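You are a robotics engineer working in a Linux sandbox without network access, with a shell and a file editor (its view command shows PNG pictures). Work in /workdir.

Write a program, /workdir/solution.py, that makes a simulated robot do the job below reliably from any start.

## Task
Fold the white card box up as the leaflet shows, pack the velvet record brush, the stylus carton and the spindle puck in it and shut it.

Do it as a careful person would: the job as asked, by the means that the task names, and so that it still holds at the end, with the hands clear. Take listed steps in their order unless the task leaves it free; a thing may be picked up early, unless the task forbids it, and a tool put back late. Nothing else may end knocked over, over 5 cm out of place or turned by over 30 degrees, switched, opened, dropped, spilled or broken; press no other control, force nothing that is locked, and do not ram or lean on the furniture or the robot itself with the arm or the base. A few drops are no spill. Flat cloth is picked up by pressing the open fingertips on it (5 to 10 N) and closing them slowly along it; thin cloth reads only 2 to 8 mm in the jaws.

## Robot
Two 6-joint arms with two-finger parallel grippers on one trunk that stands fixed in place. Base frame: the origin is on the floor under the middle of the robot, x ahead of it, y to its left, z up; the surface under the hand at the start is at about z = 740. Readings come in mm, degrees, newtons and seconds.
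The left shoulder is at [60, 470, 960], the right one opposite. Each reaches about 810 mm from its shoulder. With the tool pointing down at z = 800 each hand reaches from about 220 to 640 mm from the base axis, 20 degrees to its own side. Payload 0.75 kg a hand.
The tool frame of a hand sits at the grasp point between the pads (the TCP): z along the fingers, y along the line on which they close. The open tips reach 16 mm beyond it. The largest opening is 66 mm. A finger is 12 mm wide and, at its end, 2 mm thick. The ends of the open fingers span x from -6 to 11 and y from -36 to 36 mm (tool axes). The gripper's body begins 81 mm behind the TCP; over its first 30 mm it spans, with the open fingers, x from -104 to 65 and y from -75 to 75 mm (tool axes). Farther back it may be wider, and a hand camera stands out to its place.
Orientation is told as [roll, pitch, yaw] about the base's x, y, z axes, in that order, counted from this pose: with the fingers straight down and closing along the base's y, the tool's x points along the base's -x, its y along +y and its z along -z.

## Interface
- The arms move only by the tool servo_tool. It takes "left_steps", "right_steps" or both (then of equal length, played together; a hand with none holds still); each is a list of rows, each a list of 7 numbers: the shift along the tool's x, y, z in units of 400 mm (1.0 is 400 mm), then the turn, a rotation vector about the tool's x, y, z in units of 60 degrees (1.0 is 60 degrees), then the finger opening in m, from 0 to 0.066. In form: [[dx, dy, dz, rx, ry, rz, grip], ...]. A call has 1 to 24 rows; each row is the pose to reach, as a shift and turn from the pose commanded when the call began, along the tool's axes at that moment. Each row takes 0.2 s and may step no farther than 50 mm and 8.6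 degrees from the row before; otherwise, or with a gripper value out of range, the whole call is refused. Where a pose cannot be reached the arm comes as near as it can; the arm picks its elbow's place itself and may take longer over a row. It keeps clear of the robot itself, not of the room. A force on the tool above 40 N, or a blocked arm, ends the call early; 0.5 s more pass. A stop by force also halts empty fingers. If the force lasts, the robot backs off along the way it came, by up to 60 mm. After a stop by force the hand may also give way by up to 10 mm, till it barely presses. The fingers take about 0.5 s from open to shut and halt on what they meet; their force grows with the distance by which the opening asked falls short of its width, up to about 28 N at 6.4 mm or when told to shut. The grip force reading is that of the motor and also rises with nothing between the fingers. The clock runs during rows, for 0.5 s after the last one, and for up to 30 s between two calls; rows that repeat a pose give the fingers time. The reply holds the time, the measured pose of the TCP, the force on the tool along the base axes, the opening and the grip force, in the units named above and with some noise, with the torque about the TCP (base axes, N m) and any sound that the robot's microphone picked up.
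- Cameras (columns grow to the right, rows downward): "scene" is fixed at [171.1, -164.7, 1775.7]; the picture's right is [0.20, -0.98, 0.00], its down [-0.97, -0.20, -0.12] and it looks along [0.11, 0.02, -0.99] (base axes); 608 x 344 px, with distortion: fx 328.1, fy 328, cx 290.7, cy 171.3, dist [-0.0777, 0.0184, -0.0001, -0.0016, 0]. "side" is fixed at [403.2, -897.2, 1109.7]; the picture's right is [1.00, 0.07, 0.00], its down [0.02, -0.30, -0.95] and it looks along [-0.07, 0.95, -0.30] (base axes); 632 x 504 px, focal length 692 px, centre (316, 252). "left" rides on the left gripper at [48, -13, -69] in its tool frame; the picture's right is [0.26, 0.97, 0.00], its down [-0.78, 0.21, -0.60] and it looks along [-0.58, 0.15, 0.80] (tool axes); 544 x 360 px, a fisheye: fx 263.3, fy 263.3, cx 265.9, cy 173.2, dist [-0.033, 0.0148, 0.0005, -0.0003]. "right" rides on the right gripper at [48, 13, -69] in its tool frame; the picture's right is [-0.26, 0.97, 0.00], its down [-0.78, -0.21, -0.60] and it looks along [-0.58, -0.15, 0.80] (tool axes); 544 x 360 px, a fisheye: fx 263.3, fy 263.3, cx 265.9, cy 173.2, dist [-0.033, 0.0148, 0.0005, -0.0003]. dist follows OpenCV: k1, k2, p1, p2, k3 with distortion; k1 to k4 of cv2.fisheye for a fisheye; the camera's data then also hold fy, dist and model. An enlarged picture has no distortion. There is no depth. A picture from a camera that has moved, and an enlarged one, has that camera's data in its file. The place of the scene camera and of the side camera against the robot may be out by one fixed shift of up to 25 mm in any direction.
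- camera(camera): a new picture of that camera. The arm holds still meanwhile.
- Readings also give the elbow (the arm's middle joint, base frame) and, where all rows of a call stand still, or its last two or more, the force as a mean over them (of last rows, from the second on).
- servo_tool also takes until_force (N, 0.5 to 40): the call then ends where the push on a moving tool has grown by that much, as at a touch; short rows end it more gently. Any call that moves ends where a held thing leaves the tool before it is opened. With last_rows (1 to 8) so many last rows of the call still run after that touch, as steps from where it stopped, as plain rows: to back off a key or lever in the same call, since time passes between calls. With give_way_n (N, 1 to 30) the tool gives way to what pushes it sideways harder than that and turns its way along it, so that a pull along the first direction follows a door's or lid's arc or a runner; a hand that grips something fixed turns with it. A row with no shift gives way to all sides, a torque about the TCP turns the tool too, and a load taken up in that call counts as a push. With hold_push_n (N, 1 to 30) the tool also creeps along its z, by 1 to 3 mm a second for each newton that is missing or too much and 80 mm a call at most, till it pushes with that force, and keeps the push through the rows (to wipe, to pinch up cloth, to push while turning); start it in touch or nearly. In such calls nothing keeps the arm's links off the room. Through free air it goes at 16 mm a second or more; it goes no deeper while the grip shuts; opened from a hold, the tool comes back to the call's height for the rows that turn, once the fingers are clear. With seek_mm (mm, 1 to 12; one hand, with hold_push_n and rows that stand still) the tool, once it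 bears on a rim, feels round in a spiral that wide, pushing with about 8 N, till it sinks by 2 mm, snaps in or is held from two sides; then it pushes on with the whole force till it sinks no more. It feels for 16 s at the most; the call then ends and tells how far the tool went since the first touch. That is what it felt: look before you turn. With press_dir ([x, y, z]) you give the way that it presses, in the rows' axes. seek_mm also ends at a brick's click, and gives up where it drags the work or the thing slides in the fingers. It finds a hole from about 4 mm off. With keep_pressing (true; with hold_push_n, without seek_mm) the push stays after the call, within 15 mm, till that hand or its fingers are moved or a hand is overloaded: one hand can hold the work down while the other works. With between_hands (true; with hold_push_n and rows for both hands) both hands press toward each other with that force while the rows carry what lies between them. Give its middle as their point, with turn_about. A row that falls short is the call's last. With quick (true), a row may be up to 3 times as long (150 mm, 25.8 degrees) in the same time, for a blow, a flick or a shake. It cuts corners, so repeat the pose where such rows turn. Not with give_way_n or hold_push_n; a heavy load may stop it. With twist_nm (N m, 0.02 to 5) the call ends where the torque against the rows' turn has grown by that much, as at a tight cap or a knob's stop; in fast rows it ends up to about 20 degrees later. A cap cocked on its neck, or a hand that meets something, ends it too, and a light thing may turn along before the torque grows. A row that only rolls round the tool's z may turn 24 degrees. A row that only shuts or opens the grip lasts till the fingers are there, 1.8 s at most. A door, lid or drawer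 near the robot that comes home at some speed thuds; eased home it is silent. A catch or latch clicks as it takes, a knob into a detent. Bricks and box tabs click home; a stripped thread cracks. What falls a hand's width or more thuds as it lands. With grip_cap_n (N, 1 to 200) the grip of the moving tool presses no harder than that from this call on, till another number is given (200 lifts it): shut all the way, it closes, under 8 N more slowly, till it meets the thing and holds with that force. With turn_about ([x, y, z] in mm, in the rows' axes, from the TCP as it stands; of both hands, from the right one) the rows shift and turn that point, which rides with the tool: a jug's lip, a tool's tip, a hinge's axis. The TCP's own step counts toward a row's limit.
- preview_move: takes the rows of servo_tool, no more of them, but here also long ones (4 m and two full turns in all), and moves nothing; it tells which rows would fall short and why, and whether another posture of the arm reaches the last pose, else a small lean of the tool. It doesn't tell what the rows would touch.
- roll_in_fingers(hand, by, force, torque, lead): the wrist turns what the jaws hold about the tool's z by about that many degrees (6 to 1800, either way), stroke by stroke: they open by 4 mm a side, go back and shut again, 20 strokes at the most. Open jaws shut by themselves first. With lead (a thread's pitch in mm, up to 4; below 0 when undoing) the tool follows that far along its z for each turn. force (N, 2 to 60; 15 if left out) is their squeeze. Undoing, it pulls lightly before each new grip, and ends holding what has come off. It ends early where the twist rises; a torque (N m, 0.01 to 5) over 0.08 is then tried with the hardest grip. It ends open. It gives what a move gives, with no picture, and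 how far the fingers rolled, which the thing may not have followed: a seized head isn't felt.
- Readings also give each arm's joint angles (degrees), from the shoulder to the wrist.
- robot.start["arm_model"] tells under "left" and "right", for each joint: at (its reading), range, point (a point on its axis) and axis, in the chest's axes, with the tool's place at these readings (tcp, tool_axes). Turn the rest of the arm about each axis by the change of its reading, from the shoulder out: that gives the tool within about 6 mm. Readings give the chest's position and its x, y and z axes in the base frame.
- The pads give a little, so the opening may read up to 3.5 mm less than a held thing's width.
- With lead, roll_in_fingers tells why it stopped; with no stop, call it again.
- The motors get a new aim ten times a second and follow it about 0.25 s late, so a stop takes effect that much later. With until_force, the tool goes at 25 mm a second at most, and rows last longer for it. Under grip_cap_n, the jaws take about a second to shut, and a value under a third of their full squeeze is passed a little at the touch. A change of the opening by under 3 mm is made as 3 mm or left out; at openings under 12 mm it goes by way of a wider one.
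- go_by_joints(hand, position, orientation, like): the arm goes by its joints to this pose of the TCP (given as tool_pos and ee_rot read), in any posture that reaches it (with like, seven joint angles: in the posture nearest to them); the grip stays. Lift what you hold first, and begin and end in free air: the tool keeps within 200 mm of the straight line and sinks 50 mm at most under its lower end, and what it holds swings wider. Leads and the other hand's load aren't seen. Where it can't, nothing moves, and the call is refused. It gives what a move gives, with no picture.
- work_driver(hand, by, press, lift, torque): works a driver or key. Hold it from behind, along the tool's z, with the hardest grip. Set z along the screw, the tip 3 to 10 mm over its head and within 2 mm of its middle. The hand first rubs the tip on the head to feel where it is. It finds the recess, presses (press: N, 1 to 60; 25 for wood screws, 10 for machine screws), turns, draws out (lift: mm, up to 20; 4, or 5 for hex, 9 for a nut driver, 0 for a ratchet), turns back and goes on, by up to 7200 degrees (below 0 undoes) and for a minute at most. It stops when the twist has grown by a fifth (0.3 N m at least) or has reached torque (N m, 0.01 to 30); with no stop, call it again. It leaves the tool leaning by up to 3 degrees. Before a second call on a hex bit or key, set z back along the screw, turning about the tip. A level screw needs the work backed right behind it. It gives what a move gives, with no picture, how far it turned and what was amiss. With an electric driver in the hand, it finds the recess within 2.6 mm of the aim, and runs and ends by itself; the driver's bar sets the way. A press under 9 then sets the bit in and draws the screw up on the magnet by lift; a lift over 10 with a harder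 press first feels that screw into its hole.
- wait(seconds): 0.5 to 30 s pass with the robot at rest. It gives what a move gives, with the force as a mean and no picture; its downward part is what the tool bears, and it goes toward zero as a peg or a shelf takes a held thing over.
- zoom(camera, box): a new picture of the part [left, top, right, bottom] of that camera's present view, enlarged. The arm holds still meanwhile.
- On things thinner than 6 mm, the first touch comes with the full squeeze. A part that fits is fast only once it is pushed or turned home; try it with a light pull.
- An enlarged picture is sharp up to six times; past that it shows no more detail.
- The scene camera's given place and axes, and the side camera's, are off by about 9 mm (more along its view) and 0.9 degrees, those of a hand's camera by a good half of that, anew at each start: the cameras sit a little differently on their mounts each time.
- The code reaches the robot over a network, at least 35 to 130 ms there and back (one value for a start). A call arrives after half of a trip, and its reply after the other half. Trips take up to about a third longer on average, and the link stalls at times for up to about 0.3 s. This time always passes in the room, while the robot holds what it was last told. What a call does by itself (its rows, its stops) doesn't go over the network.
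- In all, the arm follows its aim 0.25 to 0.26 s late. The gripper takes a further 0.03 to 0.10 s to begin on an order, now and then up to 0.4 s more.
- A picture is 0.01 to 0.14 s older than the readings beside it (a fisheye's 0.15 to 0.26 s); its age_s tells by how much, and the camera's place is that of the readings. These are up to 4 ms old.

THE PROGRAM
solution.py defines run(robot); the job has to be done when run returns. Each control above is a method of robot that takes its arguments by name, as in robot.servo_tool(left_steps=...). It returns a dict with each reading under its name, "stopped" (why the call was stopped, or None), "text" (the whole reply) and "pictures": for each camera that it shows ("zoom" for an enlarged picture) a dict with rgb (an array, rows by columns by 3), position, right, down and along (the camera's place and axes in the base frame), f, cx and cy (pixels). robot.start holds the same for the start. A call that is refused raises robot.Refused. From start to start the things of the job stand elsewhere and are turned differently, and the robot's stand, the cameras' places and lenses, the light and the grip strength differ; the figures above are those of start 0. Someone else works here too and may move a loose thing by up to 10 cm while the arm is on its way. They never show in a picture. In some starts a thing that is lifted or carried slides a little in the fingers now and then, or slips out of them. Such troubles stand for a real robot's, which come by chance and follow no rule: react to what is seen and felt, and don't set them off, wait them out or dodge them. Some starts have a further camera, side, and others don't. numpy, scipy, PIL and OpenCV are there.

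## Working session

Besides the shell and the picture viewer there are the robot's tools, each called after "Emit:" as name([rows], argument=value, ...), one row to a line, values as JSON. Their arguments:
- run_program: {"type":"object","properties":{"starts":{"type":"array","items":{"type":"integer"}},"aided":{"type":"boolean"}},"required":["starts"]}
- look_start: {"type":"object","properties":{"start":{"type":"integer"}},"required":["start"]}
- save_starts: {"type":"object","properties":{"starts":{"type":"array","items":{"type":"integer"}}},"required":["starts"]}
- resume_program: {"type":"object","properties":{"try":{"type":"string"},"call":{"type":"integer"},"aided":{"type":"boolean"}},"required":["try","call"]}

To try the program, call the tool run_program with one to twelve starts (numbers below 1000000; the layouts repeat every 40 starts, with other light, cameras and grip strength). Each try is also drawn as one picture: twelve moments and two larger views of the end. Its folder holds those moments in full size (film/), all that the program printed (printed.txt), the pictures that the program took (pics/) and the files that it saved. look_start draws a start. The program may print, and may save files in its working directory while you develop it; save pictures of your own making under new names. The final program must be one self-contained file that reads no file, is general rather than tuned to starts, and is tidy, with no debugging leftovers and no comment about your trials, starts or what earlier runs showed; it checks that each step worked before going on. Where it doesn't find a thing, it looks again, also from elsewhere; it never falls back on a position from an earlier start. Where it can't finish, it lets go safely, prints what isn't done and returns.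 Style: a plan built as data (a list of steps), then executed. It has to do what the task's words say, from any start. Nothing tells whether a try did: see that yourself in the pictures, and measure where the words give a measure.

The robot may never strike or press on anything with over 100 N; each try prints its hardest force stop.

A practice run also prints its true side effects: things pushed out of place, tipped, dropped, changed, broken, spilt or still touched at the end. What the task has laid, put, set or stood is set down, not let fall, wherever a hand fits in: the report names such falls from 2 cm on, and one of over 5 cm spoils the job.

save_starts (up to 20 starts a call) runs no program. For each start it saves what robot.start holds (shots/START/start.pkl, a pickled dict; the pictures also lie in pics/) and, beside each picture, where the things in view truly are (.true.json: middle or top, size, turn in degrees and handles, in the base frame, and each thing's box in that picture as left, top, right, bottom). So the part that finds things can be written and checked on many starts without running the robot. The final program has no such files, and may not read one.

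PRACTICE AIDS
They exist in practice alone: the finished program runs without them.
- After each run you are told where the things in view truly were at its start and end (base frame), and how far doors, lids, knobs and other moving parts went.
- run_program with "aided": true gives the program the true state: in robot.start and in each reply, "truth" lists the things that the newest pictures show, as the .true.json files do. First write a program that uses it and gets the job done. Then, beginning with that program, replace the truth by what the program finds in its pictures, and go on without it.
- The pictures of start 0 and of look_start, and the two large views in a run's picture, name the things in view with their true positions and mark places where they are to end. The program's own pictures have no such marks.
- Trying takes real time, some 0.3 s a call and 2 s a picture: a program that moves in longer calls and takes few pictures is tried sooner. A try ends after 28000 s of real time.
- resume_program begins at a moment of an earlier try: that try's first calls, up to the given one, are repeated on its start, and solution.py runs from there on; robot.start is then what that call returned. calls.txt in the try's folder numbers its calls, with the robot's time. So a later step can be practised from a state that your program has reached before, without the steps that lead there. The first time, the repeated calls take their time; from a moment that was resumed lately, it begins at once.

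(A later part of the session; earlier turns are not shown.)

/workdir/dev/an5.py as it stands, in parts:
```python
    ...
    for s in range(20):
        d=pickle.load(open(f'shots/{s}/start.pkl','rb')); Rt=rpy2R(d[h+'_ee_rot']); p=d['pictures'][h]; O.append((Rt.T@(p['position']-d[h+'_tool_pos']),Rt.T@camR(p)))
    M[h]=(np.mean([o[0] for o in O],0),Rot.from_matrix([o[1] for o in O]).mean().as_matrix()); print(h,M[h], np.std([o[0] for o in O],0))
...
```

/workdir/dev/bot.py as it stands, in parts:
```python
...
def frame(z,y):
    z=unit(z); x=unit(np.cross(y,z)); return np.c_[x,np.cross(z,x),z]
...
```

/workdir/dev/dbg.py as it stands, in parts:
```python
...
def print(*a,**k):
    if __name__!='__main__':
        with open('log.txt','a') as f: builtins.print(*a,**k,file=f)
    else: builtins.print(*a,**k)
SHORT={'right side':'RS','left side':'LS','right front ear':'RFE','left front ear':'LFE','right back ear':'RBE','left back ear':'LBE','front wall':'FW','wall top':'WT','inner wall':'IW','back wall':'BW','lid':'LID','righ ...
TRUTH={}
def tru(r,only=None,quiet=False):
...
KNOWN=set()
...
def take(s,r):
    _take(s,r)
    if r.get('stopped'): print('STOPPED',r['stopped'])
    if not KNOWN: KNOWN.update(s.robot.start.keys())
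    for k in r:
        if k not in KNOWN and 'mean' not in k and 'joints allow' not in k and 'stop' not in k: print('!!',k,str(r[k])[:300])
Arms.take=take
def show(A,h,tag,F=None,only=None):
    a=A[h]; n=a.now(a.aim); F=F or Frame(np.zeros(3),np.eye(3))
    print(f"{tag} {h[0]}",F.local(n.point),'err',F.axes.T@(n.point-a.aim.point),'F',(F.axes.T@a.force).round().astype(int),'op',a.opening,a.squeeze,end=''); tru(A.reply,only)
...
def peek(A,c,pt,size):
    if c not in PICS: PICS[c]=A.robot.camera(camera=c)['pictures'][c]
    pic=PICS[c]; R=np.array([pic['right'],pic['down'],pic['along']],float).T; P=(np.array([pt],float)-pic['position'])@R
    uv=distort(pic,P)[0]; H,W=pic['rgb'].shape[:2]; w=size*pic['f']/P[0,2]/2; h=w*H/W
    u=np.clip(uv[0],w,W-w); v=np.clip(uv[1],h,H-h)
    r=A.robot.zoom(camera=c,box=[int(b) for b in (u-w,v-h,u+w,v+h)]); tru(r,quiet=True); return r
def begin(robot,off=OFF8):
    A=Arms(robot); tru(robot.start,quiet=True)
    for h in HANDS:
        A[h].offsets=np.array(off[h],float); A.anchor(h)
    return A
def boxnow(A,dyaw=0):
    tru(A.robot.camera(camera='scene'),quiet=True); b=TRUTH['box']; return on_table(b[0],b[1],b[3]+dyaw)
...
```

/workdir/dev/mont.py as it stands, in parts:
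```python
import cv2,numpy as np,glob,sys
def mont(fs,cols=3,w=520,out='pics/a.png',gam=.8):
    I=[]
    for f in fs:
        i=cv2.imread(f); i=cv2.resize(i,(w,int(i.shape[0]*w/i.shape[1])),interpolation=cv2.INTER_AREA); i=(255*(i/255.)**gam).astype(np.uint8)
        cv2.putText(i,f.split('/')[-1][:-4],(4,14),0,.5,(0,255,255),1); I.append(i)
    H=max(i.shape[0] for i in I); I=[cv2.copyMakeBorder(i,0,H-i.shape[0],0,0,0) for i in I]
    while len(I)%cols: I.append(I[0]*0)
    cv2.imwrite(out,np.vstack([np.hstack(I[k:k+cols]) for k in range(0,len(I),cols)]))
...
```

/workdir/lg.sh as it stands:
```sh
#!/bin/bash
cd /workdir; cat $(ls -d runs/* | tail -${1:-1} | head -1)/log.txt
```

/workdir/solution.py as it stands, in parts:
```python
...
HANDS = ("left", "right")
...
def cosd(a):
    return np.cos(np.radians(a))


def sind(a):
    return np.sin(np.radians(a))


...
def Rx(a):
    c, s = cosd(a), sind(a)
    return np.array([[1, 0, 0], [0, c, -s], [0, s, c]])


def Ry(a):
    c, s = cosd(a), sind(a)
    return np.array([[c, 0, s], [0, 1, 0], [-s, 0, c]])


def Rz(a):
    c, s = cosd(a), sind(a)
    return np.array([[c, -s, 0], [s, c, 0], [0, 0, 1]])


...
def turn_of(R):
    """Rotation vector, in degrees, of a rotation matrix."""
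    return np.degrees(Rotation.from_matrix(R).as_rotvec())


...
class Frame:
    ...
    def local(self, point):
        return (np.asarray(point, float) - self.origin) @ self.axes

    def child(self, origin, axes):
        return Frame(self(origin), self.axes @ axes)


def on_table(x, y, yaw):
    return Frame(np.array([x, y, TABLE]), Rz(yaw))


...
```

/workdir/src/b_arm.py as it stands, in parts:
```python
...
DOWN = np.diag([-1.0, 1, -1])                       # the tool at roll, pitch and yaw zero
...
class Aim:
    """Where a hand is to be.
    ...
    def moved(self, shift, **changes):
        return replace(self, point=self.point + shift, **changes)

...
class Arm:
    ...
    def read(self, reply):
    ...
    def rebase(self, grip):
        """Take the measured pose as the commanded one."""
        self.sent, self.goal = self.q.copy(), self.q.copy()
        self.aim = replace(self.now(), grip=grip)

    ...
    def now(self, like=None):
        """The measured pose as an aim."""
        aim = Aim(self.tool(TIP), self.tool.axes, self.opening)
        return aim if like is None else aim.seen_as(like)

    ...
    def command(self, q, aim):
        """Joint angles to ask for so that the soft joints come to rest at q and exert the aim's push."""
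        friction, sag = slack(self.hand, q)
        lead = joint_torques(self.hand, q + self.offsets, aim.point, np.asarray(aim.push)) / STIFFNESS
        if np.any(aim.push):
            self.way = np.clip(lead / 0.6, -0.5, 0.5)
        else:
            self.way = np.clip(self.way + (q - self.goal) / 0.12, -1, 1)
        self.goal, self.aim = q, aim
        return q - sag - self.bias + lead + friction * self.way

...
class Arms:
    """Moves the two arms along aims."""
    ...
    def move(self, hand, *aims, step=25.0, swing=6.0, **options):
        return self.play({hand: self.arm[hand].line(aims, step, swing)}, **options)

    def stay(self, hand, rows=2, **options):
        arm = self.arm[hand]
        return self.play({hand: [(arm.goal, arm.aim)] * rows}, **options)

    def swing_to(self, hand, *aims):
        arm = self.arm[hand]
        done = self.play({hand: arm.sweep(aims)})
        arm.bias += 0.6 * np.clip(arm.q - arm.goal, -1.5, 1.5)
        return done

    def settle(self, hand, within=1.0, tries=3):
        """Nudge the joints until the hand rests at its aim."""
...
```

```bash
cd /workdir && ls src dev && tail -22 runs/021*/log.txt | cut -c1-170
```

```text
dev:
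an1.py
an2.py
an3.py
an4.py
an5.py
an7.py
base.py
bot.py
bot2.py
dbg.py
e1.py
e10.py
e11.py
e12.py
e13.py
e2.py
e3.py
e4.py
e5.py
e6.py
e7.py
e8.py
e9.py
flat.py
kin.py
mont.py
sk.py

src:
a_head.py
b_arm.py
110 l [-6.   0.4 44.3] err [8.4 0.4 3.3] rot [-0.2 -0.7  0.6] F [12 -7 -4] op 40.3 1.4 | RS=101.4 BW=-0.5
   rest l [45.3 -0.6 34. ] err [ 0.3 -0.6  4. ] rot [-0.1 -0.4 -0.2] F [-9  8  3] op 39.6 0.0 | RS=50.9 LFE=1.4
125 l [-15.    0.5  40. ] err [9.1 0.5 4.1] rot [-0.2 -0.8  0.4] F [13 -7 -5] op 40.3 2.2 | box=(340, 72, 743, 3, 1) FW=1.0 RS=115.8 BW=-1.4 LID=-0.4
   rest l [45.9 -0.3 33.4] err [ 0.9 -0.3  3.4] rot [-0.3 -0.  -0.2] F [-10   7   2] op 39.6 0.0 | box=(340, 72, 742, 3, 0) FW=0.0 RS=58.2 BW=-0.2
150 l [-26.9  -2.   31.4] err [ 9.4 -2.   8.9] rot [-1.  -1.2  0.5] F [5 0 7] op 39.9 1.4 | box=(340, 72, 741, 3, 0) RS=134.9 RFE=-0.5 LID=0.0
   rest l [45.6 -0.  34. ] err [ 0.6 -0.   4. ] rot [-0.2 -0.5 -0.1] F [-7  8  2] op 39.6 0.1 | box=(340, 72, 742, 3, 0) RS=69.1 RBE=-0.9 RFE=-1.2
150 l [-27.3  -2.2  31.2] err [ 9.  -2.2  8.7] rot [-1.1 -0.9  0.6] F [4 0 8] op 39.9 1.3 | box=(340, 72, 741, 3, 0) RS=135.8
   rest l [45.5  0.6 33.5] err [0.5 0.6 3.5] rot [-0.  -0.4  0. ] F [-9  7  2] op 39.6 0.0 | box=(340, 72, 742, 3, 0) RS=73.5 RBE=-1.3
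150 l [-27.7  -2.2  31.8] err [ 8.7 -2.2  9.3] rot [-1.2 -1.   0.9] F [3 2 8] op 39.9 1.1 | box=(340, 72, 741, 3, 0) RS=135.7 RFE=-1.6
waited l [-29.8  -2.2  29.2] err [ 6.6 -2.2  6.7] rot [-0.9 -0.8  0.6] F [1 1 8] op 39.9 0.9 | RS=139.9 RFE=-7.7 RBE=-7.9
   rest l [46.1 -0.2 33.4] err [ 1.1 -0.2  3.4] rot [-0.2 -0.3 -0.3] F [-8  8  3] op 39.6 0.2 | box=(340, 72, 742, 3, 0) RS=77.3 RBE=-0.8 RFE=-0.9
150 l [-27.9  -2.9  31.7] err [ 8.5 -2.9  9.2] rot [-1.2 -0.8  0.4] F [3 0 7] op 39.9 1.0 | box=(340, 72, 741, 3, 0) RS=135.6 RFE=-1.4 RBE=-1.2
   rest l [45.7 -0.3 33.7] err [ 0.7 -0.3  3.7] rot [-0.2 -0.4 -0.3] F [-9  7  2] op 39.6 0.5 | box=(340, 72, 742, 3, 0) RS=78.4
180 l [-25.5  -7.   23.6] err [16.5 -7.  22.1] rot [-2.1 -2.4  0.5] F [ 3  5 17] op 40.3 1.6 | box=(340, 72, 741, 3, 0) RS=142.1 RFE=-10.5 RBE=-10.6
   rest l [45.  -1.1 34.2] err [-0.  -1.1  4.2] rot [-0.2 -0.2 -0.3] F [-9  7  2] op 39.6 0.2 | box=(340, 73, 742, 3, 0) RS=78.4 RBE=-1.1 RFE=-1.0
180 l [-26.   -6.8  24. ] err [16.  -6.8 22.5] rot [-2.2 -2.1  0.7] F [ 5  3 19] op 39.9 0.8 | box=(340, 73, 741, 3, 0) RS=141.7 RFE=-9.8 RBE=-9.9
waited l [-28.6  -6.7  19.9] err [13.4 -6.7 18.4] rot [-2.1 -1.9  0.4] F [ 3  4 16] op 39.9 1.0 | RS=149.4 RFE=-32.5 RBE=-32.9
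   rest l [44.7 -0.7 34.5] err [-0.3 -0.7  4.5] rot [-0.  -0.2 -0.1] F [-9  7  3] op 39.6 0.6 | box=(340, 73, 742, 3, 0) RS=78.3 RBE=-15.8 RFE=-15.6
 | RS=74.2
opened l [67.1 -0.8 28.9] err [-2.9 -0.8  3.9] rot [-0.   0.1 -0.3] F [-12   8   3] op 39.9 0.6 | box=(341, 72, 742, 3, 0) RS=43.8 RBE=-4.6 RFE=-3.6
opened l [72.2 -2.4 23. ] err [ 2.2 -2.4  8. ] rot [-0.4 -0.7  0. ] F [-2  2  5] op 39.6 0.5 | RS=31.0 RBE=-2.4 RFE=-2.3
rest l [69.4  0.4 89.8] err [-0.6  0.4 -0.2] rot [ 0.   0.1 -0.3] F [ 0  0 -6] op 39.6 0.2 | RS=58.7 RFE=-6.9 RBE=-7.0
```

```bash
cd /workdir && cat > src/c_box.py <<'EOF'


# ---------------------------------------------------------------- the box

CARD = 3.0


@dataclass
class Panel:
    """A panel of the flat blank: its parent, the middle of its crease, the way it points from there."""
    parent: str
    crease: tuple
    heading: float
    outline: list

    @property
    def flat(self):
        """Frame of the crease on the flat blank: x across the panel, y along the crease, z to the inside."""
        return Frame(np.array([*self.crease, CARD / 2]), Rz(self.heading))

    @property
    def corners(self):
        return self.flat.local([(x, y, CARD / 2) for x, y in self.outline])

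    @property
    def length(self):
        return self.corners[:, 0].max()


def mirrored(outline, sx=-1, sy=1):
    return [(sx * x, sy * y) for x, y in outline][::sx * sy]


def both_halves(outline):
    return outline + mirrored(outline)


SIDE = [(86.6, -79.1), (140, -79.1), (140, 79.1), (86.6, 79.1)]
EAR = [(89.8, 78.2), (137.8, 78.2), (137.8, 119), (127.7, 138.6), (89.8, 138.6)]
WING = [(82, 141.5), (92, 143.5), (101, 150), (109, 159), (118, 173.5), (127.3, 191), (127.3, 264.3), (82, 281.4)]
PANELS = {
    "floor": Panel(None, (0, 0), 0, both_halves([(86.6, -81.6), (86.6, 81.6)])),
    "right side": Panel("floor", (86.6, 0), 0, SIDE),
    "left side": Panel("floor", (-86.6, 0), 180, mirrored(SIDE)),
    "right back ear": Panel("right side", (113.8, 78.2), 90, EAR),
    "left back ear": Panel("left side", (-113.8, 78.2), 90, mirrored(EAR)),
    "right front ear": Panel("right side", (113.8, -78.2), -90, mirrored(EAR, 1, -1)),
    "left front ear": Panel("left side", (-113.8, -78.2), -90, mirrored(EAR, -1, -1)),
    "front wall": Panel("floor", (0, -81.6), -90, both_halves([(88, -134.8), (88, -81.6)])),
    "wall top": Panel("front wall", (0, -134.8), -90, both_halves([(84.2, -141.4), (84.2, -134.8)])),
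    "inner wall": Panel("wall top", (0, -141.4), -90, both_halves([(81.2, -193.4), (84, -141.4)])),
    "back wall": Panel("floor", (0, 81.6), 90, both_halves([(87, 81.6), (87, 134.6)])),
    "lid": Panel("back wall", (0, 134.6), 90, both_halves([(82.3, 134.6), (82.3, 288.8)])),
    "right wing": Panel("lid", (82, 228), 0, WING),
    "left wing": Panel("lid", (-82, 228), 180, mirrored(WING)),
    "flap": Panel("lid", (0, 288.8), 90, both_halves([(77.3, 288.8), (65.8, 333.4)])),
}


class Box:
    """Where the box stands and how far each crease is folded."""

    def __init__(self, frame):
        self.frame = frame
        self.angle = {name: 0.0 for name, panel in PANELS.items() if panel.parent}

    def crease(self, name):
        """Frame of a panel's crease, with x where the panel would lie if it were not folded."""
        panel = PANELS[name]
        if not panel.parent:
            return self.frame.child(panel.flat.origin, panel.flat.axes)
        parent = PANELS[panel.parent].flat
        return self.panel(panel.parent).child(parent.local(panel.flat.origin), parent.axes.T @ panel.flat.axes)

    def panel(self, name):
        return self.crease(name).child(np.zeros(3), Ry(-self.angle.get(name, 0)))
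EOF
python3 - <<'EOF'
s=open('src/b_arm.py').read()
old=s[s.index("        if np.any(aim.push):"):s.index("        return q - sag - self.bias + lead")]
new='''        self.way = np.clip(self.way + (q + lead - self.goal - self.lead) / 0.12, -1, 1)
        self.goal, self.lead, self.aim = q, lead, aim
'''
s=s.replace(old,new)
s=s.replace("self.sent, self.goal = self.q.copy(), self.q.copy()","self.sent, self.goal, self.lead = self.q.copy(), self.q.copy(), np.zeros(6)")
open('src/b_arm.py','w').write(s)
s=open('dev/dbg.py').read()
s=s.replace("if k not in KNOWN and 'mean' not in k","if k not in KNOWN and 'so far' not in k and 'mean' not in k")
s=s[:s.index("def boxnow")]+'''LONG={'RW':'right wing','LW':'left wing','FL':'flap',**{v:k for k,v in SHORT.items() if v not in('RW','LW','FL')}}
ABBR={v:k for k,v in LONG.items()}
RAW={}
def truebox(A,box=None):
    """box model from the truth"""
    r=A.robot.camera(camera='scene'); tru(r,quiet=True); b=TRUTH['box']
    box=box or Box(None); box.frame=on_table(b[0],b[1],b[3])
    for k,n in LONG.items(): box.angle[n]=TRUTH.get(k,0.)
    P=[];Q=[]
    for t in r['truth']:
        n=t['name'].replace('white card box ','')
        if n in SHORT and 'pivot' in t and SHORT[n] not in('RW','LW'):
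            P.append(box.frame.local(box.crease(LONG[SHORT[n]]).origin)[:2]); Q.append(t['pivot'][:2])
    P=np.array(P+[[0,0]]);Q=np.array(Q+[b[:2]],float); p=P-P.mean(0); q=Q-Q.mean(0)
    yaw=np.degrees(np.arctan2((p[:,0]*q[:,1]-p[:,1]*q[:,0]).sum(),(p*q).sum())); c=Q.mean(0)-Rz(yaw)[:2,:2]@P.mean(0)
    box.frame=on_table(*c,yaw); return box
class Counted:
    def __init__(s,robot,n=0): s.r=robot; s.n=n; s.start=robot.start; s.Refused=robot.Refused
    def __getattr__(s,k):
        if k in('r','n'): raise AttributeError(k)
        f=getattr(s.r,k)
        def g(**kw):
            out=f(**kw); s.n+=1; return out
        return g
def checkpoint(A,name,**extra):
    robot=A.robot; reply=A.reply; A.robot=None; A.reply=None
    st=dict(n=robot.n,arms={h:dict(vars(A[h]),aim=vars(A[h].aim)) for h in HANDS},truth=dict(TRUTH),extra=extra)
    A.robot=robot; A.reply=reply
    pickle.dump(st,open(f'cp_{name}.pkl','wb')); print(f'== checkpoint {name} call {robot.n} t={reply["time_s"]}')
def start(robot):
    if STATE is None: return begin(Counted(robot)),{}
    import base64
    st=pickle.loads(base64.b64decode(STATE)); A=Arms(Counted(robot,st['n'])); TRUTH.update(st['truth'])
    for h in HANDS:
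        vars(A[h]).update(st['arms'][h]); A[h].aim=Aim(**A[h].aim)
    return A,st['extra']
def holdat(A,h,p,az,tilt,f=20):
    R=Rz(az)@Ry(-tilt)@DOWN; a=Aim(p,R,0,0,float(np.clip(-R[2,0]*30,-1,1)))
    A.swing_to(h,a.moved(Z*110)); A.move(h,a.moved(Z*10)); A.settle(h); A.move(h,a,a.moved(0,push=(0,0,-f)),step=3); show(A,h,'hold')
def unhold(A,h,up=110):
    a=A[h].aim; A.move(h,a.moved(0,push=(0,0,0)),a.moved(Z*up,push=(0,0,0)))
'''
open('dev/dbg.py','w').write(s)
EOF
cat > mk.sh <<'EOF'
#!/bin/bash
# usage: [CP=runs/NNN*/cp_x.pkl] mk.sh e11  -> dev build
cd /workdir; cat src/*.py dev/dbg.py $(for n in "$@"; do echo dev/$n.py; done) > solution.py
if [ -n "$CP" ]; then f=$(ls $CP | tail -1); echo "STATE='$(base64 -w0 $f)'" >> solution.py; python3 -c "import pickle;print('$f call',pickle.load(open('$f','rb'))['n'])"; else echo "STATE=None" >> solution.py; fi
python3 -m py_compile solution.py
EOF
cat > dev/sk.py <<'EOF'
def across(H,u,z,roll,span,lean=0,flip=1,finger=-1,v=0,**k):
    """hand straddling crease H; finger -1 inner, +1 outer; z from the crease axis"""
    R=H.axes@Ry(-roll)@Rx(lean)@Rz(-90*flip)@DOWN
    corner=float(np.clip(-R[2,0]*30,-1,1))
    return Aim(H(u,v,z),R,span,finger*flip,corner,**k)
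def edge_in_hand(L,th,d,roll):
    e=np.array([L*cosd(th)+d,L*sind(th)-1.5])
    return e@[cosd(roll),sind(roll)],e@[-sind(roll),cosd(roll)]
def stuck(L,th0,d,roll0,roll):
    h=edge_in_hand(L,th0,d,roll0)[1]
    th=roll+np.degrees(np.arcsin(np.clip((h+d*sind(roll)+1.5*cosd(roll))/L,-1,1)))
    return th,edge_in_hand(L,th,d,roll)[0]+1.5*sind(th-roll)-0.07*max(h,0)
def span_for(L,th,d,roll):
    if th-roll<90:
        w,h=edge_in_hand(L,th,d,roll); return w+1.5*sind(th-roll)-0.07*max(h,0)
    return (1.5+d*sind(th)+1.5*cosd(th))/sind(th-roll)
def stroke(A,h,H,name,th0,roll,goal=None,dmax=40,press=16,**k):
    a=A[h]; L=PANELS[name].length; P=(0,0,-press); r0=-2.5 if th0<8 else 0
    d=min(66-L*cosd(th0)-1.5*sind(th0)-(4.5 if th0<8 else 3.5),dmax)
    G=lambda *x,**kk: across(H,*x,**k,**kk); N=[ABBR[name]]
    A.move(h,G(-d,7,r0,66),step=20); A.settle(h)
    A.move(h,G(-d,1.5,r0,66),G(-d,1.5,r0,66,push=P),step=3); show(A,h,'press',H)
    u,_,z=H.local(a.now(a.aim).point); w=stuck(L,th0,d,r0,r0)[1]
    if th0<40:
        A.move(h,G(u,z,r0,w,grip=w-8,push=P),grip_cap_n=9.5); A.stay(h,3); show(A,h,'closed',H,N)
    rolls=np.arange(r0,roll+.01,(roll-r0)/np.ceil((roll-r0)/3))[1:]
    path=[]
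    for r in rolls:
        th,w=stuck(L,th0,d,r0,r); path.append(G(u,z,r,w,grip=w-8,push=P))
    A.move(h,*path,grip_cap_n=9.5); A.stay(h,3); show(A,h,f'rolled {th:.0f} w {w:.0f}',H,N)
    if goal:
        w1=span_for(L,goal,d,roll)
        A.move(h,*[G(u,z,roll,x,grip=x-4,push=P) for x in np.linspace(w,w1,int((w-w1)/4)+2)[1:]],grip_cap_n=16); A.stay(h,3); show(A,h,f'shut w {w1:.0f}',H,N)
        A.stay(h,10); show(A,h,f'dwell',H,N); w=w1
    A.move(h,*[G(u,z,roll,x,push=P) for x in np.linspace(w,66,int((66-w)/6)+2)[1:]],G(u,z,roll,66),G(u,z+4,roll-6,66),G(u+2,z+5,0,66),grip_cap_n=200); show(A,h,'let go',H,N)
def fold(A,h,box,name,goal,**k):
    truebox(A,box); H=box.crease(name); L=PANELS[name].length
    A.swing_to(h,across(H,-8,95,0,66,**k))
    for n in range(5):
        th0=max(TRUTH[ABBR[name]],0)
        last=th0>=40
        stroke(A,h,H,name,th0,28 if th0<8 else 45,goal if last else None,**k)
        truebox(A,box); H=box.crease(name); print('  box',box.frame.origin[:2],round(turn_of(box.frame.axes)[2],1))
        if last: break
    A.move(h,across(H,-33,15,0,66,**k),across(H,-33,95,0,66,**k)); show(A,h,'rest',H,[ABBR[name]])
def drag(A,h,p,q):
    holdat(A,h,p,-45,0,14); a=A[h].aim; A.move(h,a.moved(q-p),step=5); show(A,h,'dragged'); unhold(A,h)
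EOF
cat > dev/e14.py <<'EOF'
def run(robot):
    A,_=start(robot); box=truebox(A)
    drag(A,'left',box.frame(0,0,3),box.frame(0,0,3)+[38,0,0]); checkpoint(A,'dragged')
    fold(A,'left',box,'right wing',170); checkpoint(A,'rw')
    A.take(A.robot.wait(seconds=20)); tru(A.reply,['RW'])
    fold(A,'left',box,'left side',142,v=-40,flip=-1); checkpoint(A,'ls')
EOF
./mk.sh sk e14
```

```text
(no output)
```

Emit:
run_program(starts=[8], aided=true)

```text
start 8: the program crashed; ended at 16 s after 10 calls; force stops 0; side effects: none; picture: runs/023_start8/film.png
truly, at the start (base frame, mm): white card box middle [343.0, 69.0, 741.0], turned 3.0 degrees; velvet record brush middle [423.0, -366.0, 750.0], turned -64.0 degrees; white card box inside top [342.0, 71.0, 743.0], turned 3.0 degrees; stylus carton middle [437.0, -241.0, 749.0], turned 93.0 degrees; spindle puck middle [465.0, -150.0, 748.0], turned 19.0 degrees; white card box back wall middle [336.0, 177.0, 741.0], turned to -0.0 degrees (shut 90.0, open 0.0); white card box left side middle [230.0, 62.0, 741.0], turned to -0.0 degrees (shut 90.0, open 0.0); white card box right side middle [456.0, 76.0, 741.0], turned to -0.0 degrees (shut 90.0, open 0.0); white card box front wall middle [349.0, -39.0, 741.0], turned to -0.0 degrees (shut 90.0, open 0.0); white card box left back ear middle [223.0, 170.0, 741.0], turned to 0.0 degrees (shut 90.0, open 0.0); white card box right back ear middle [449.0, 183.0, 741.0], turned to 0.0 degrees (shut 90.0, open 0.0); white card box wall top middle [351.0, -69.0, 741.0], turned to -0.0 degrees (shut 90.0, open 0.0); white card box left front ear middle [236.0, -45.0, 741.0], turned to -0.0 degrees (shut 90.0, open 0.0); white card box right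 front ear middle [462.0, -32.0, 741.0], turned to -0.0 degrees (shut 90.0, open 0.0); white card box inner wall middle [352.0, -98.0, 741.0], turned to -0.0 degrees (shut 90.0, open 0.0); white card box lid middle [330.0, 280.0, 741.0], turned to 0.0 degrees (shut 90.0, open 0.0)
truly, at the end (base frame, mm): white card box middle [372.0, 64.0, 742.0], turned 4.0 degrees; velvet record brush middle [423.0, -366.0, 750.0], turned -64.0 degrees; white card box inside top [372.0, 66.0, 743.0], turned 4.0 degrees; stylus carton middle [437.0, -241.0, 749.0], turned 93.0 degrees; spindle puck middle [465.0, -150.0, 748.0], turned 19.0 degrees; white card box right lid wing middle [459.0, 286.0, 742.0], turned to 0.0 degrees (shut 90.0, open 0.0); white card box lid middle [357.0, 275.0, 741.0], turned to 0.0 degrees (shut 90.0, open 0.0); white card box right back ear middle [477.0, 179.0, 742.0], turned to 0.0 degrees (shut 90.0, open 0.0); white card box lid flap middle [351.0, 373.0, 741.0], turned to 0.0 degrees (shut 90.0, open 0.0); white card box back wall middle [365.0, 172.0, 741.0], turned to -0.0 degrees (shut 90.0, open 0.0); box leaflet middle [631.0, 179.0, 873.0], turned -87.0 degrees; white card box left lid wing middle [255.0, 271.0, 742.0], turned to 0.0 degrees (shut 90.0, open 0.0); white card box right side middle [485.0, 72.0, 742.0], turned to 0.0 degrees (shut 90.0, open 0.0); white card box left back ear middle [252.0, 164.0, 742.0], turned to 0.0 degrees (shut 90.0, open 0.0); white card box left side middle [259.0, 57.0, 742.0], turned to 0.0 degrees (shut 90.0, open 0.0); white card box right front ear middle [492.0, -35.0, 742.0], turned to 0.0 degrees (shut 90.0, open 0.0)
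truly, parts that move: white card box back wall turns from 90 (shut) to 0 (open) degrees: -0 at the start, -0 to -0 on the way, -0 at the end; white card box left side turns from 90 (shut) to 0 (open) degrees: -0 at the start, -0 to -0 on the way, 0 at the end; white card box right side turns from 90 (shut) to 0 (open) degrees: -0 at the start, -0 to -0 on the way, 0 at the end; white card box front wall turns from 90 (shut) to 0 (open) degrees: -0 at the start, -0 to -0 on the way, 0 at the end; white card box left back ear turns from 90 (shut) to 0 (open) degrees: 0 at the start, 0 to 0 on the way, 0 at the end; white card box right back ear turns from 90 (shut) to 0 (open) degrees: 0 at the start, 0 to 0 on the way, 0 at the end; white card box wall top turns from 90 (shut) to 0 (open) degrees: -0 at the start, -0 to -0 on the way, 0 at the end; white card box left front ear turns from 90 (shut) to 0 (open) degrees: -0 at the start, -0 to -0 on the way, 0 at the end
Traceback (most recent call last):
  File "solution.py", line 590, in run
    fold(A,'left',box,'right wing',170); checkpoint(A,'rw')
    ~~~~^^^^^^^^^^^^^^^^^^^^^^^^^^^^^^^
  File "solution.py", line 579, in fold
    th0=max(TRUTH[ABBR[name]],0)
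            ~~~~~^^^^^^^^^^^^
KeyError: 'RW'
```

```bash
cd /workdir && ./lg.sh | cut -c1-190
```

```text
hold l [342.5  69.5 742.6] err [-0.2  0.4 -0.4] F [ 2 -2 26] op 0.0 18.5 | 
dragged l [368.1  63.7 742.9] err [-12.6  -5.4  -0.1] F [-15   9  22] op 0.0 18.8 | box=(368, 63, 741, 4, 0)
== checkpoint dragged call 8 t=11.8
```

```bash
cd /workdir && sed -i "s/th0=max(TRUTH\[ABBR\[name\]\],0)/th0=max(TRUTH.get(ABBR[name],0),0)/" dev/sk.py && CP='runs/023*/cp_dragged.pkl' && sed -i "s/^    drag(A,'left',box.frame(0,0,3).*/    pass/" dev/e14.py && CP='runs/023*/cp_dragged.pkl' ./mk.sh sk e14
```

```text
runs/023_start8/cp_dragged.pkl call 8
```

Emit:
resume_program(try="023_start8", call=8, aided=true)

```text
start 8: the program ran to its end; ended at 180 s after 110 calls; force stops 0; side effects: none; picture: runs/024_start8/film.png
truly, at the start (base frame, mm): white card box middle [343.0, 69.0, 741.0], turned 3.0 degrees; velvet record brush middle [423.0, -366.0, 750.0], turned -64.0 degrees; white card box inside top [342.0, 71.0, 743.0], turned 3.0 degrees; stylus carton middle [437.0, -241.0, 749.0], turned 93.0 degrees; spindle puck middle [465.0, -150.0, 748.0], turned 19.0 degrees; white card box back wall middle [336.0, 177.0, 741.0], turned to -0.0 degrees (shut 90.0, open 0.0); white card box left side middle [230.0, 62.0, 741.0], turned to -0.0 degrees (shut 90.0, open 0.0); white card box right side middle [456.0, 76.0, 741.0], turned to -0.0 degrees (shut 90.0, open 0.0); white card box front wall middle [349.0, -39.0, 741.0], turned to -0.0 degrees (shut 90.0, open 0.0); white card box left back ear middle [223.0, 170.0, 741.0], turned to 0.0 degrees (shut 90.0, open 0.0); white card box right back ear middle [449.0, 183.0, 741.0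], turned to 0.0 degrees (shut 90.0, open 0.0); white card box wall top middle [351.0, -69.0, 741.0], turned to -0.0 degrees (shut 90.0, open 0.0); white card box left front ear middle [236.0, -45.0, 741.0], turned to -0.0 degrees (shut 90.0, open 0.0); white card box right front ear middle [462.0, -32.0, 741.0], turned to -0.0 degrees (shut 90.0, open 0.0); white card box inner wall middle [352.0, -98.0, 741.0], turned to -0.0 degrees (shut 90.0, open 0.0); white card box lid middle [330.0, 280.0, 741.0], turned to 0.0 degrees (shut 90.0, open 0.0)
truly, at the end (base frame, mm): white card box middle [359.0, 58.0, 742.0], turned 7.0 degrees; velvet record brush middle [423.0, -366.0, 750.0], turned -64.0 degrees; white card box inside top [359.0, 60.0, 743.0], turned 7.0 degrees; stylus carton middle [437.0, -241.0, 749.0], turned 93.0 degrees; spindle puck middle [465.0, -150.0, 748.0], turned 19.0 degrees; white card box left side middle [246.0, 45.0, 742.0], turned to 0.0 degrees (shut 90.0, open 0.0); white card box left back ear middle [234.0, 152.0, 742.0], turned to 0.0 degrees (shut 90.0, open 0.0); white card box left front ear middle [259.0, -62.0, 742.0], turned to 0.0 degrees (shut 90.0, open 0.0); white card box back wall middle [347.0, 166.0, 742.0], turned to 0.0 degrees (shut 90.0, open 0.0); white card box front wall middle [371.0, -50.0, 742.0], turned to 0.0 degrees (shut 90.0, open 0.0); white card box wall top middle [375.0, -79.0, 742.0], turned to 0.0 degrees (shut 90.0, open 0.0); white card box inner wall middle [378.0, -108.0, 742.0], turned to 0.0 degrees (shut 90.0, open 0.0); white card box right side middle [471.0, 71.0, 742.0], turned to 0.0 degrees (shut 90.0, open 0.0); white card box left lid wing middle [233.0, 260.0, 742.0], turned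 to 0.0 degrees (shut 90.0, open 0.0); white card box lid middle [335.0, 268.0, 742.0], turned to -0.0 degrees (shut 90.0, open 0.0); white card box right back ear middle [459.0, 178.0, 742.0], turned to 0.0 degrees (shut 90.0, open 0.0)
truly, parts that move: white card box back wall turns from 90 (shut) to 0 (open) degrees: -0 at the start, -0.1 to -0 on the way, 0 at the end; white card box left side turns from 90 (shut) to 0 (open) degrees: -0 at the start, -0 to -0 on the way, 0 at the end; white card box right side turns from 90 (shut) to 0 (open) degrees: -0 at the start, -0 to -0 on the way, 0 at the end; white card box front wall turns from 90 (shut) to 0 (open) degrees: -0 at the start, -0 to -0 on the way, 0 at the end; white card box left back ear turns from 90 (shut) to 0 (open) degrees: 0 at the start, 0 to 0 on the way, 0 at the end; white card box right back ear turns from 90 (shut) to 0 (open) degrees: 0 at the start, 0 to 0 on the way, 0 at the end; white card box wall top turns from 90 (shut) to 0 (open) degrees: -0 at the start, -0 to -0 on the way, 0 at the end; white card box left front ear turns from 90 (shut) to 0 (open) degrees: -0 at the start, -0 to -0 on the way, 0 at the end
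```

```bash
cd /workdir && ./lg.sh | cut -c1-190
```

```text
press l [-13.7   0.7   1.5] err [2.5 0.7 0. ] F [ 7 -4 22] op 66.0 0.1 | 
closed l [-12.9   0.3   1.8] err [0.8 0.3 0.3] F [ 0 -2 23] op 59.1 7.6 | box=(373, 64, 742, 4, 0) RW=0.1
rolled 41 w 58 l [-10.6   0.9   2.3] err [3.2 0.9 0.8] F [ 1 -1  8] op 48.5 0.1 | box=(374, 64, 742, 4, 0) RW=0.1
let go l [-12.5   0.3   7.3] err [-0.8  0.3  0.7] F [-8  5  2] op 65.7 0.1 | box=(372, 64, 742, 4, 0) RW=0.1
  box [372.3  63.8] 3.9
press l [-13.5  -0.4   1.8] err [ 2.7 -0.4  0.3] F [ 1 -2 25] op 65.0 0.1 | 
closed l [-11.7  -0.1   1.8] err [ 1.8 -0.1 -0. ] F [-3  1 21] op 61.1 5.8 | box=(373, 65, 742, 4, 0) RW=0.1
rolled 41 w 58 l [-10.6   0.2   2.6] err [3.  0.2 0.8] F [ 0 -1 11] op 50.5 0.0 | box=(374, 65, 742, 4, 0) RW=2.6
let go l [-10.8  -0.7   6.9] err [ 0.8 -0.7  0.1] F [-8  3  3] op 66.0 0.0 | box=(373, 64, 742, 4, 0) RW=2.6
  box [373.   64.2] 3.8
press l [-13.3  -0.4   1.9] err [ 2.9 -0.4  0.4] F [ 1 -2 25] op 65.3 0.1 | 
closed l [-11.4  -0.1   2. ] err [ 1.9 -0.1  0.1] F [ 1 -2 21] op 61.1 6.7 | box=(374, 65, 742, 4, 0) RW=2.6
rolled 44 w 57 l [-8.5  1.   2.7] err [4.8 1.  0.9] F [ 3 -2  4] op 48.2 0.1 | box=(371, 64, 742, 5, 0) RW=15.6
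let go l [-10.9  -0.2   6.7] err [ 0.4 -0.2 -0.2] F [-8  3  3] op 66.0 0.0 | box=(369, 63, 742, 5, 0) RW=15.6
  box [369.   62.9] 4.9
press l [-18.5   0.9   1.8] err [-0.   0.9  0.3] F [-3  3 18] op 65.7 0.0 | 
closed l [-18.2   0.8   2. ] err [0.3 0.8 0.2] F [ 5 -1  6] op 61.7 7.4 | RW=16.3
STOPPED stopped in row 1 (left hand): the held thing left the tool; the commanded pose is now the measured one
rolled 78 w 50 l [ 4.2  1.7 18.4] err [0. 0. 0.] F [-1  0  3] op 42.2 1.8 | box=(363, 61, 742, 6, 0) RW=52.8
let go l [-14.   -2.9  15.3] err [ 2.4 -2.9  8.5] F [-8  4  2] op 66.0 0.1 | box=(360, 59, 742, 7, 0) RW=26.1
  box [360.3  59.1] 6.6
press l [-20.6   0.1   1.6] err [0.6 0.1 0.1] F [ 0  1 24] op 65.7 0.0 | box=(361, 59, 742, 7, 0)
closed l [-20.7   0.2   1.7] err [-0.1  0.2  0.1] F [ 4 -3  8] op 60.4 7.4 | RW=26.1
rolled 95 w 43 l [-14.7   0.7   3.7] err [5.9 0.7 2.2] F [ 4  1 13] op 37.0 5.6 | RW=95.4
let go l [-19.5   0.8   7. ] err [-0.9  0.8  0.4] F [-7  4  3] op 66.0 0.0 | box=(359, 58, 742, 7, 0) RW=49.0
  box [359.1  58. ] 6.6
rest l [-36.9   0.3  91.7] err [-3.9  0.3 -3.3] F [ 0  0 -6] op 66.0 0.1 | RW=49.0
== checkpoint rw call 59 t=87.5
 | RW=49.0
!! left hand out of reach, approached as far as the arm can row 5 (row 5: the arm would meet the robot's body; short by 16.0 mm and 0.0 degrees)
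!! left hand out of reach, approached as far as the arm can row 1 (row 1: the arm would meet the robot's body; short by 15.0 mm and 0.0 degrees)
!! left hand out of reach, approached as far as the arm can row 1 (row 1: the arm would meet the robot's body; short by 14.0 mm and 0.0 degrees)
!! left hand out of reach, approached as far as the arm can row 1 (row 1: the arm would meet the robot's body; short by 14.0 mm and 0.0 degrees)
!! left hand out of reach, approached as far as the arm can row 2 (row 2: the arm would meet the robot's body; short by 6.0 mm and 0.0 degrees)
press l [-10.  -40.3  22. ] err [-1.9 -0.3 20.5] F [-1  0  3] op 66.0 0.0 | 
closed l [ -9.1 -35.6  42.9] err [ 0.9  4.4 20.9] F [-1  5 -5] op 53.8 0.1 | LS=0.0
rolled 35 w 60 l [-11.9 -40.1  39.8] err [-1.9 -0.1 17.8] F [ 5 -7  2] op 50.8 0.0 | LS=0.0
let go l [-16.4 -25.4  62.2] err [-8.4 14.6 35.2] F [-4 12 -4] op 66.0 0.1 | LS=0.0
  box [359.   58.1] 6.5
!! left hand out of reach, approached as far as the arm can row 1 (row 1: the arm would meet the robot's body; short by 19.0 mm and 1.0 degrees)
!! left hand out of reach, approached as far as the arm can row 1 (row 1: the arm would meet the robot's body; short by 20.0 mm and 2.0 degrees)
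!! left hand out of reach, approached as far as the arm can row 1 (row 1: the arm would meet the robot's body; short by 19.0 mm and 1.0 degrees)
!! left hand out of reach, approached as far as the arm can row 3 (row 3: the arm would meet the robot's body; short by 7.0 mm and 1.0 degrees)
press l [-11.  -36.4  23. ] err [-2.9  3.6 21.5] F [0 1 4] op 66.0 0.2 | 
closed l [-10.8 -30.6  41.2] err [ 0.2  9.4 18.1] F [-1  4 -5] op 53.1 0.0 | LS=0.0
rolled 35 w 60 l [-11.3 -34.1  35.8] err [-0.3  5.9 12.8] F [ 6 -8  2] op 53.1 0.1 | LS=0.0
let go l [-17.5 -18.3  60.7] err [-8.5 21.7 32.6] F [-3 12 -4] op 66.0 0.1 | LS=0.0
  box [359.   58.1] 6.5
!! left hand out of reach, approached as far as the arm can row 1 (row 1: the arm would meet the robot's body; short by 17.0 mm and 2.0 degrees)
!! left hand out of reach, approached as far as the arm can row 1 (row 1: the arm would meet the robot's body; short by 16.0 mm and 1.0 degrees)
!! left hand out of reach, approached as far as the arm can row 1 (row 1: the arm would meet the robot's body; short by 18.0 mm and 2.0 degrees)
!! left hand out of reach, approached as far as the arm can row 3 (row 3: the arm would meet the robot's body; short by 12.0 mm and 1.0 degrees)
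press l [-11.  -35.4  21.5] err [-2.9  4.6 20. ] F [0 2 4] op 66.0 0.0 | 
closed l [ -7.8 -29.1  36.4] err [ 3.1 10.9 14.9] F [-1  1 -6] op 53.1 0.2 | LS=0.0
rolled 35 w 60 l [ -0.5 -25.6  32.1] err [10.5 14.4 10.6] F [ 3 -8  3] op 53.1 0.1 | LS=0.0
let go l [-15.6 -16.   57.5] err [-6.6 24.  31. ] F [-4 11 -4] op 66.0 0.1 | LS=0.0
  box [359.   58.1] 6.5
!! left hand out of reach, approached as far as the arm can row 1 (row 1: the arm would meet the robot's body; short by 12.0 mm and 1.0 degrees)
!! left hand out of reach, approached as far as the arm can row 1 (row 1: the arm would meet the robot's body; short by 13.0 mm and 2.0 degrees)
!! left hand out of reach, approached as far as the arm can row 1 (row 1: the arm would meet the robot's body; short by 14.0 mm and 2.0 degrees)
!! left hand out of reach, approached as far as the arm can row 3 (row 3: the arm would meet the robot's body; short by 12.0 mm and 1.0 degrees)
press l [-11.8 -35.   18.7] err [-3.7  5.  17.2] F [-2  3  4] op 66.0 0.0 | 
closed l [ -7.8 -29.4  32.2] err [ 4.  10.6 13.5] F [-1  3 -5] op 53.1 0.1 | LS=0.0
rolled 35 w 60 l [ 12.2 -17.1  29.9] err [24.  22.9 11.2] F [  5 -10   3] op 53.1 0.1 | LS=0.0
let go l [-13.9 -15.1  52.8] err [-4.1 24.9 29.1] F [-5 10 -4] op 66.0 0.0 | LS=0.0
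  box [359.   58.1] 6.5
!! left hand out of reach, approached as far as the arm can row 1 (row 1: the arm would meet the robot's body; short by 16.0 mm and 2.0 degrees)
!! left hand out of reach, approached as far as the arm can row 1 (row 1: the arm would meet the robot's body; short by 10.0 mm and 1.0 degrees)
!! left hand out of reach, approached as far as the arm can row 1 (row 1: the arm would meet the robot's body; short by 14.0 mm and 2.0 degrees)
!! left hand out of reach, approached as far as the arm can row 3 (row 3: the arm would meet the robot's body; short by 11.0 mm and 1.0 degrees)
press l [-11.8 -35.1  16.1] err [-3.7  4.9 14.6] F [-1  1  4] op 66.0 0.0 | 
closed l [ -7.2 -28.6  29.1] err [ 4.6 11.4 13.1] F [-1  6 -5] op 53.1 0.0 | LS=0.0
rolled 35 w 60 l [28.3 -9.6 29.3] err [40.1 30.4 13.2] F [ 6 -9  2] op 53.1 0.0 | LS=0.0
let go l [-12.  -16.8  48.7] err [-2.2 23.2 27.6] F [-3  6 -4] op 66.0 0.1 | LS=0.0
  box [359.   58.1] 6.5
rest l [-24.4  -5.4 115.9] err [ 8.6 34.6 20.9] F [ 0  2 -6] op 66.0 0.0 | LS=0.0
== checkpoint ls call 118 t=179.6
```

```bash
cd /workdir && cat > dev/lay.py <<'EOF'
import json,glob,numpy as np
def layout(s):
    T={}
    for f in glob.glob(f'shots/{s}/pics/*.true.json'):
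        for t in json.load(open(f))['things']: T[t['name']]=t
    return T
if __name__=='__main__':
  for s in range(20):
    T=layout(s); b=T['white card box']; l=T.get('box leaflet')
    o=f"{s:2d} box {b['centre'][:2]} {b['yaw']:4.0f} "
    if l:
        a=np.radians(l['yaw']); u=np.array([np.cos(a),np.sin(a)]); v=np.array([-u[1],u[0]]); v*=np.sign(v[0]); c=np.array(l['centre'][:2])
        o+=f"leaf foot {(c-v*l['size'][1]/2+u*210).round()} {(c-v*l['size'][1]/2-u*210).round()} "
    o+=' '.join(str([int(x) for x in T[n]['centre'][:2]]) for n in('velvet record brush','stylus carton','spindle puck') if n in T)
    print(o,[n for n in T if 'white' not in n and n not in('velvet record brush','stylus carton','spindle puck','box leaflet')])
EOF
python3 dev/lay.py
```

```text
 0 box [299.0, -28.0]    4 [555, -328] [414, -326] [236, -306] []
 1 box [450.0, 249.0]   34 [427, -64] [568, -51] [405, -223] []
 2 box [474.0, 157.0]   -9 [285, -23] [426, -140] [349, -321] []
 3 box [373.0, 128.0]   -5 [611, -111] [514, -223] [343, -191] []
 4 box [373.0, 34.0]  -31 [300, -325] [567, -198] [348, -243] []
 5 box [405.0, 69.0]  -21 [603, -36] [493, -256] [437, -193] []
 6 box [373.0, 138.0]   21 leaf foot [613.  30.] [519. 439.] [451, -194] [275, -112] [217, 30] []
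 7 box [316.0, 110.0]   12 [561, -133] [337, -185] [408, -345] []
 8 box [343.0, 69.0]    3 [423, -366] [437, -241] [465, -150] []
 9 box [270.0, 11.0]   -1 [241, -269] [418, -183] [356, -360] []
10 box [359.0, -11.0]   42 [295, -237] [544, -277] [389, -318] []
11 box [419.0, 193.0]   18 [451, -108] [443, -251] [327, -74] []
12 box [309.0, 153.0]  -18 [485, 9] [310, -146] [459, -60] []
13 box [264.0, 130.0]  -29 [351, -274] [291, -150] [468, -55] []
14 box [478.0, 121.0]  -16 [591, -186] [346, -117] [391, -295] []
15 box [410.0, 167.0]  -19 [597, -169] [402, -95] [516, -56] []
16 box [343.0, 198.0]   35 [474, -53] [531, -200] [236, -46] []
17 box [339.0, 106.0]   -7 [490, -305] [272, -148] [228, -286] []
18 box [325.0, 135.0]   30 leaf foot [554. -30.] [554. 390.] [458, -178] [475, -79] [260, -153] []
19 box [303.0, 38.0]   -5 [336, -278] [619, -214] [436, -215] []
```

```bash
cd /workdir && cat > dev/rect.py <<'EOF'
import pickle,numpy as np,cv2,sys
sys.path.insert(0,'dev')
def distort(pic,P):
    x=P[:,0]/P[:,2]; y=P[:,1]/P[:,2]
    k1,k2,p1,p2,k3=pic['dist']; r2=x*x+y*y; f=1+k1*r2+k2*r2**2+k3*r2**3
    x,y=x*f+2*p1*x*y+p2*(r2+2*x*x),y*f+p1*(r2+2*y*y)+2*p2*x*y
    return np.c_[pic['f']*x+pic['cx'],pic.get('fy',pic['f'])*y+pic['cy']]
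I=[]
for s in range(20):
    pic=pickle.load(open(f'shots/{s}/start.pkl','rb'))['pictures']['scene']
    xs=np.arange(900,50,-3.4); ys=np.arange(700,-600,-3.4); Yg,Xg=np.meshgrid(ys,xs)
    P=np.c_[Xg.ravel(),Yg.ravel(),np.full(Xg.size,740.)]; R=np.array([pic['right'],pic['down'],pic['along']]).T
    uv=distort(pic,(P-pic['position'])@R).reshape(*Xg.shape,2).astype(np.float32)
    im=cv2.remap(pic['rgb'][:,:,::-1],uv[...,0],uv[...,1],cv2.INTER_LINEAR); im=(255*(im/255.)**.7).astype(np.uint8)
    f=lambda x,y:(int((700-y)/3.4),int((900-x)/3.4))
    cx,cy=400,50
    cv2.rectangle(im,f(cx-140,cy-196),f(cx+140,cy+333),(0,255,255),1); cv2.putText(im,str(s),(4,18),0,.6,(0,0,255),2); I.append(im)
cv2.imwrite('pics/a.png',np.vstack([np.hstack(I[k:k+5]) for k in range(0,20,5)]))
EOF
python3 dev/rect.py
```

```text
(no output)
```

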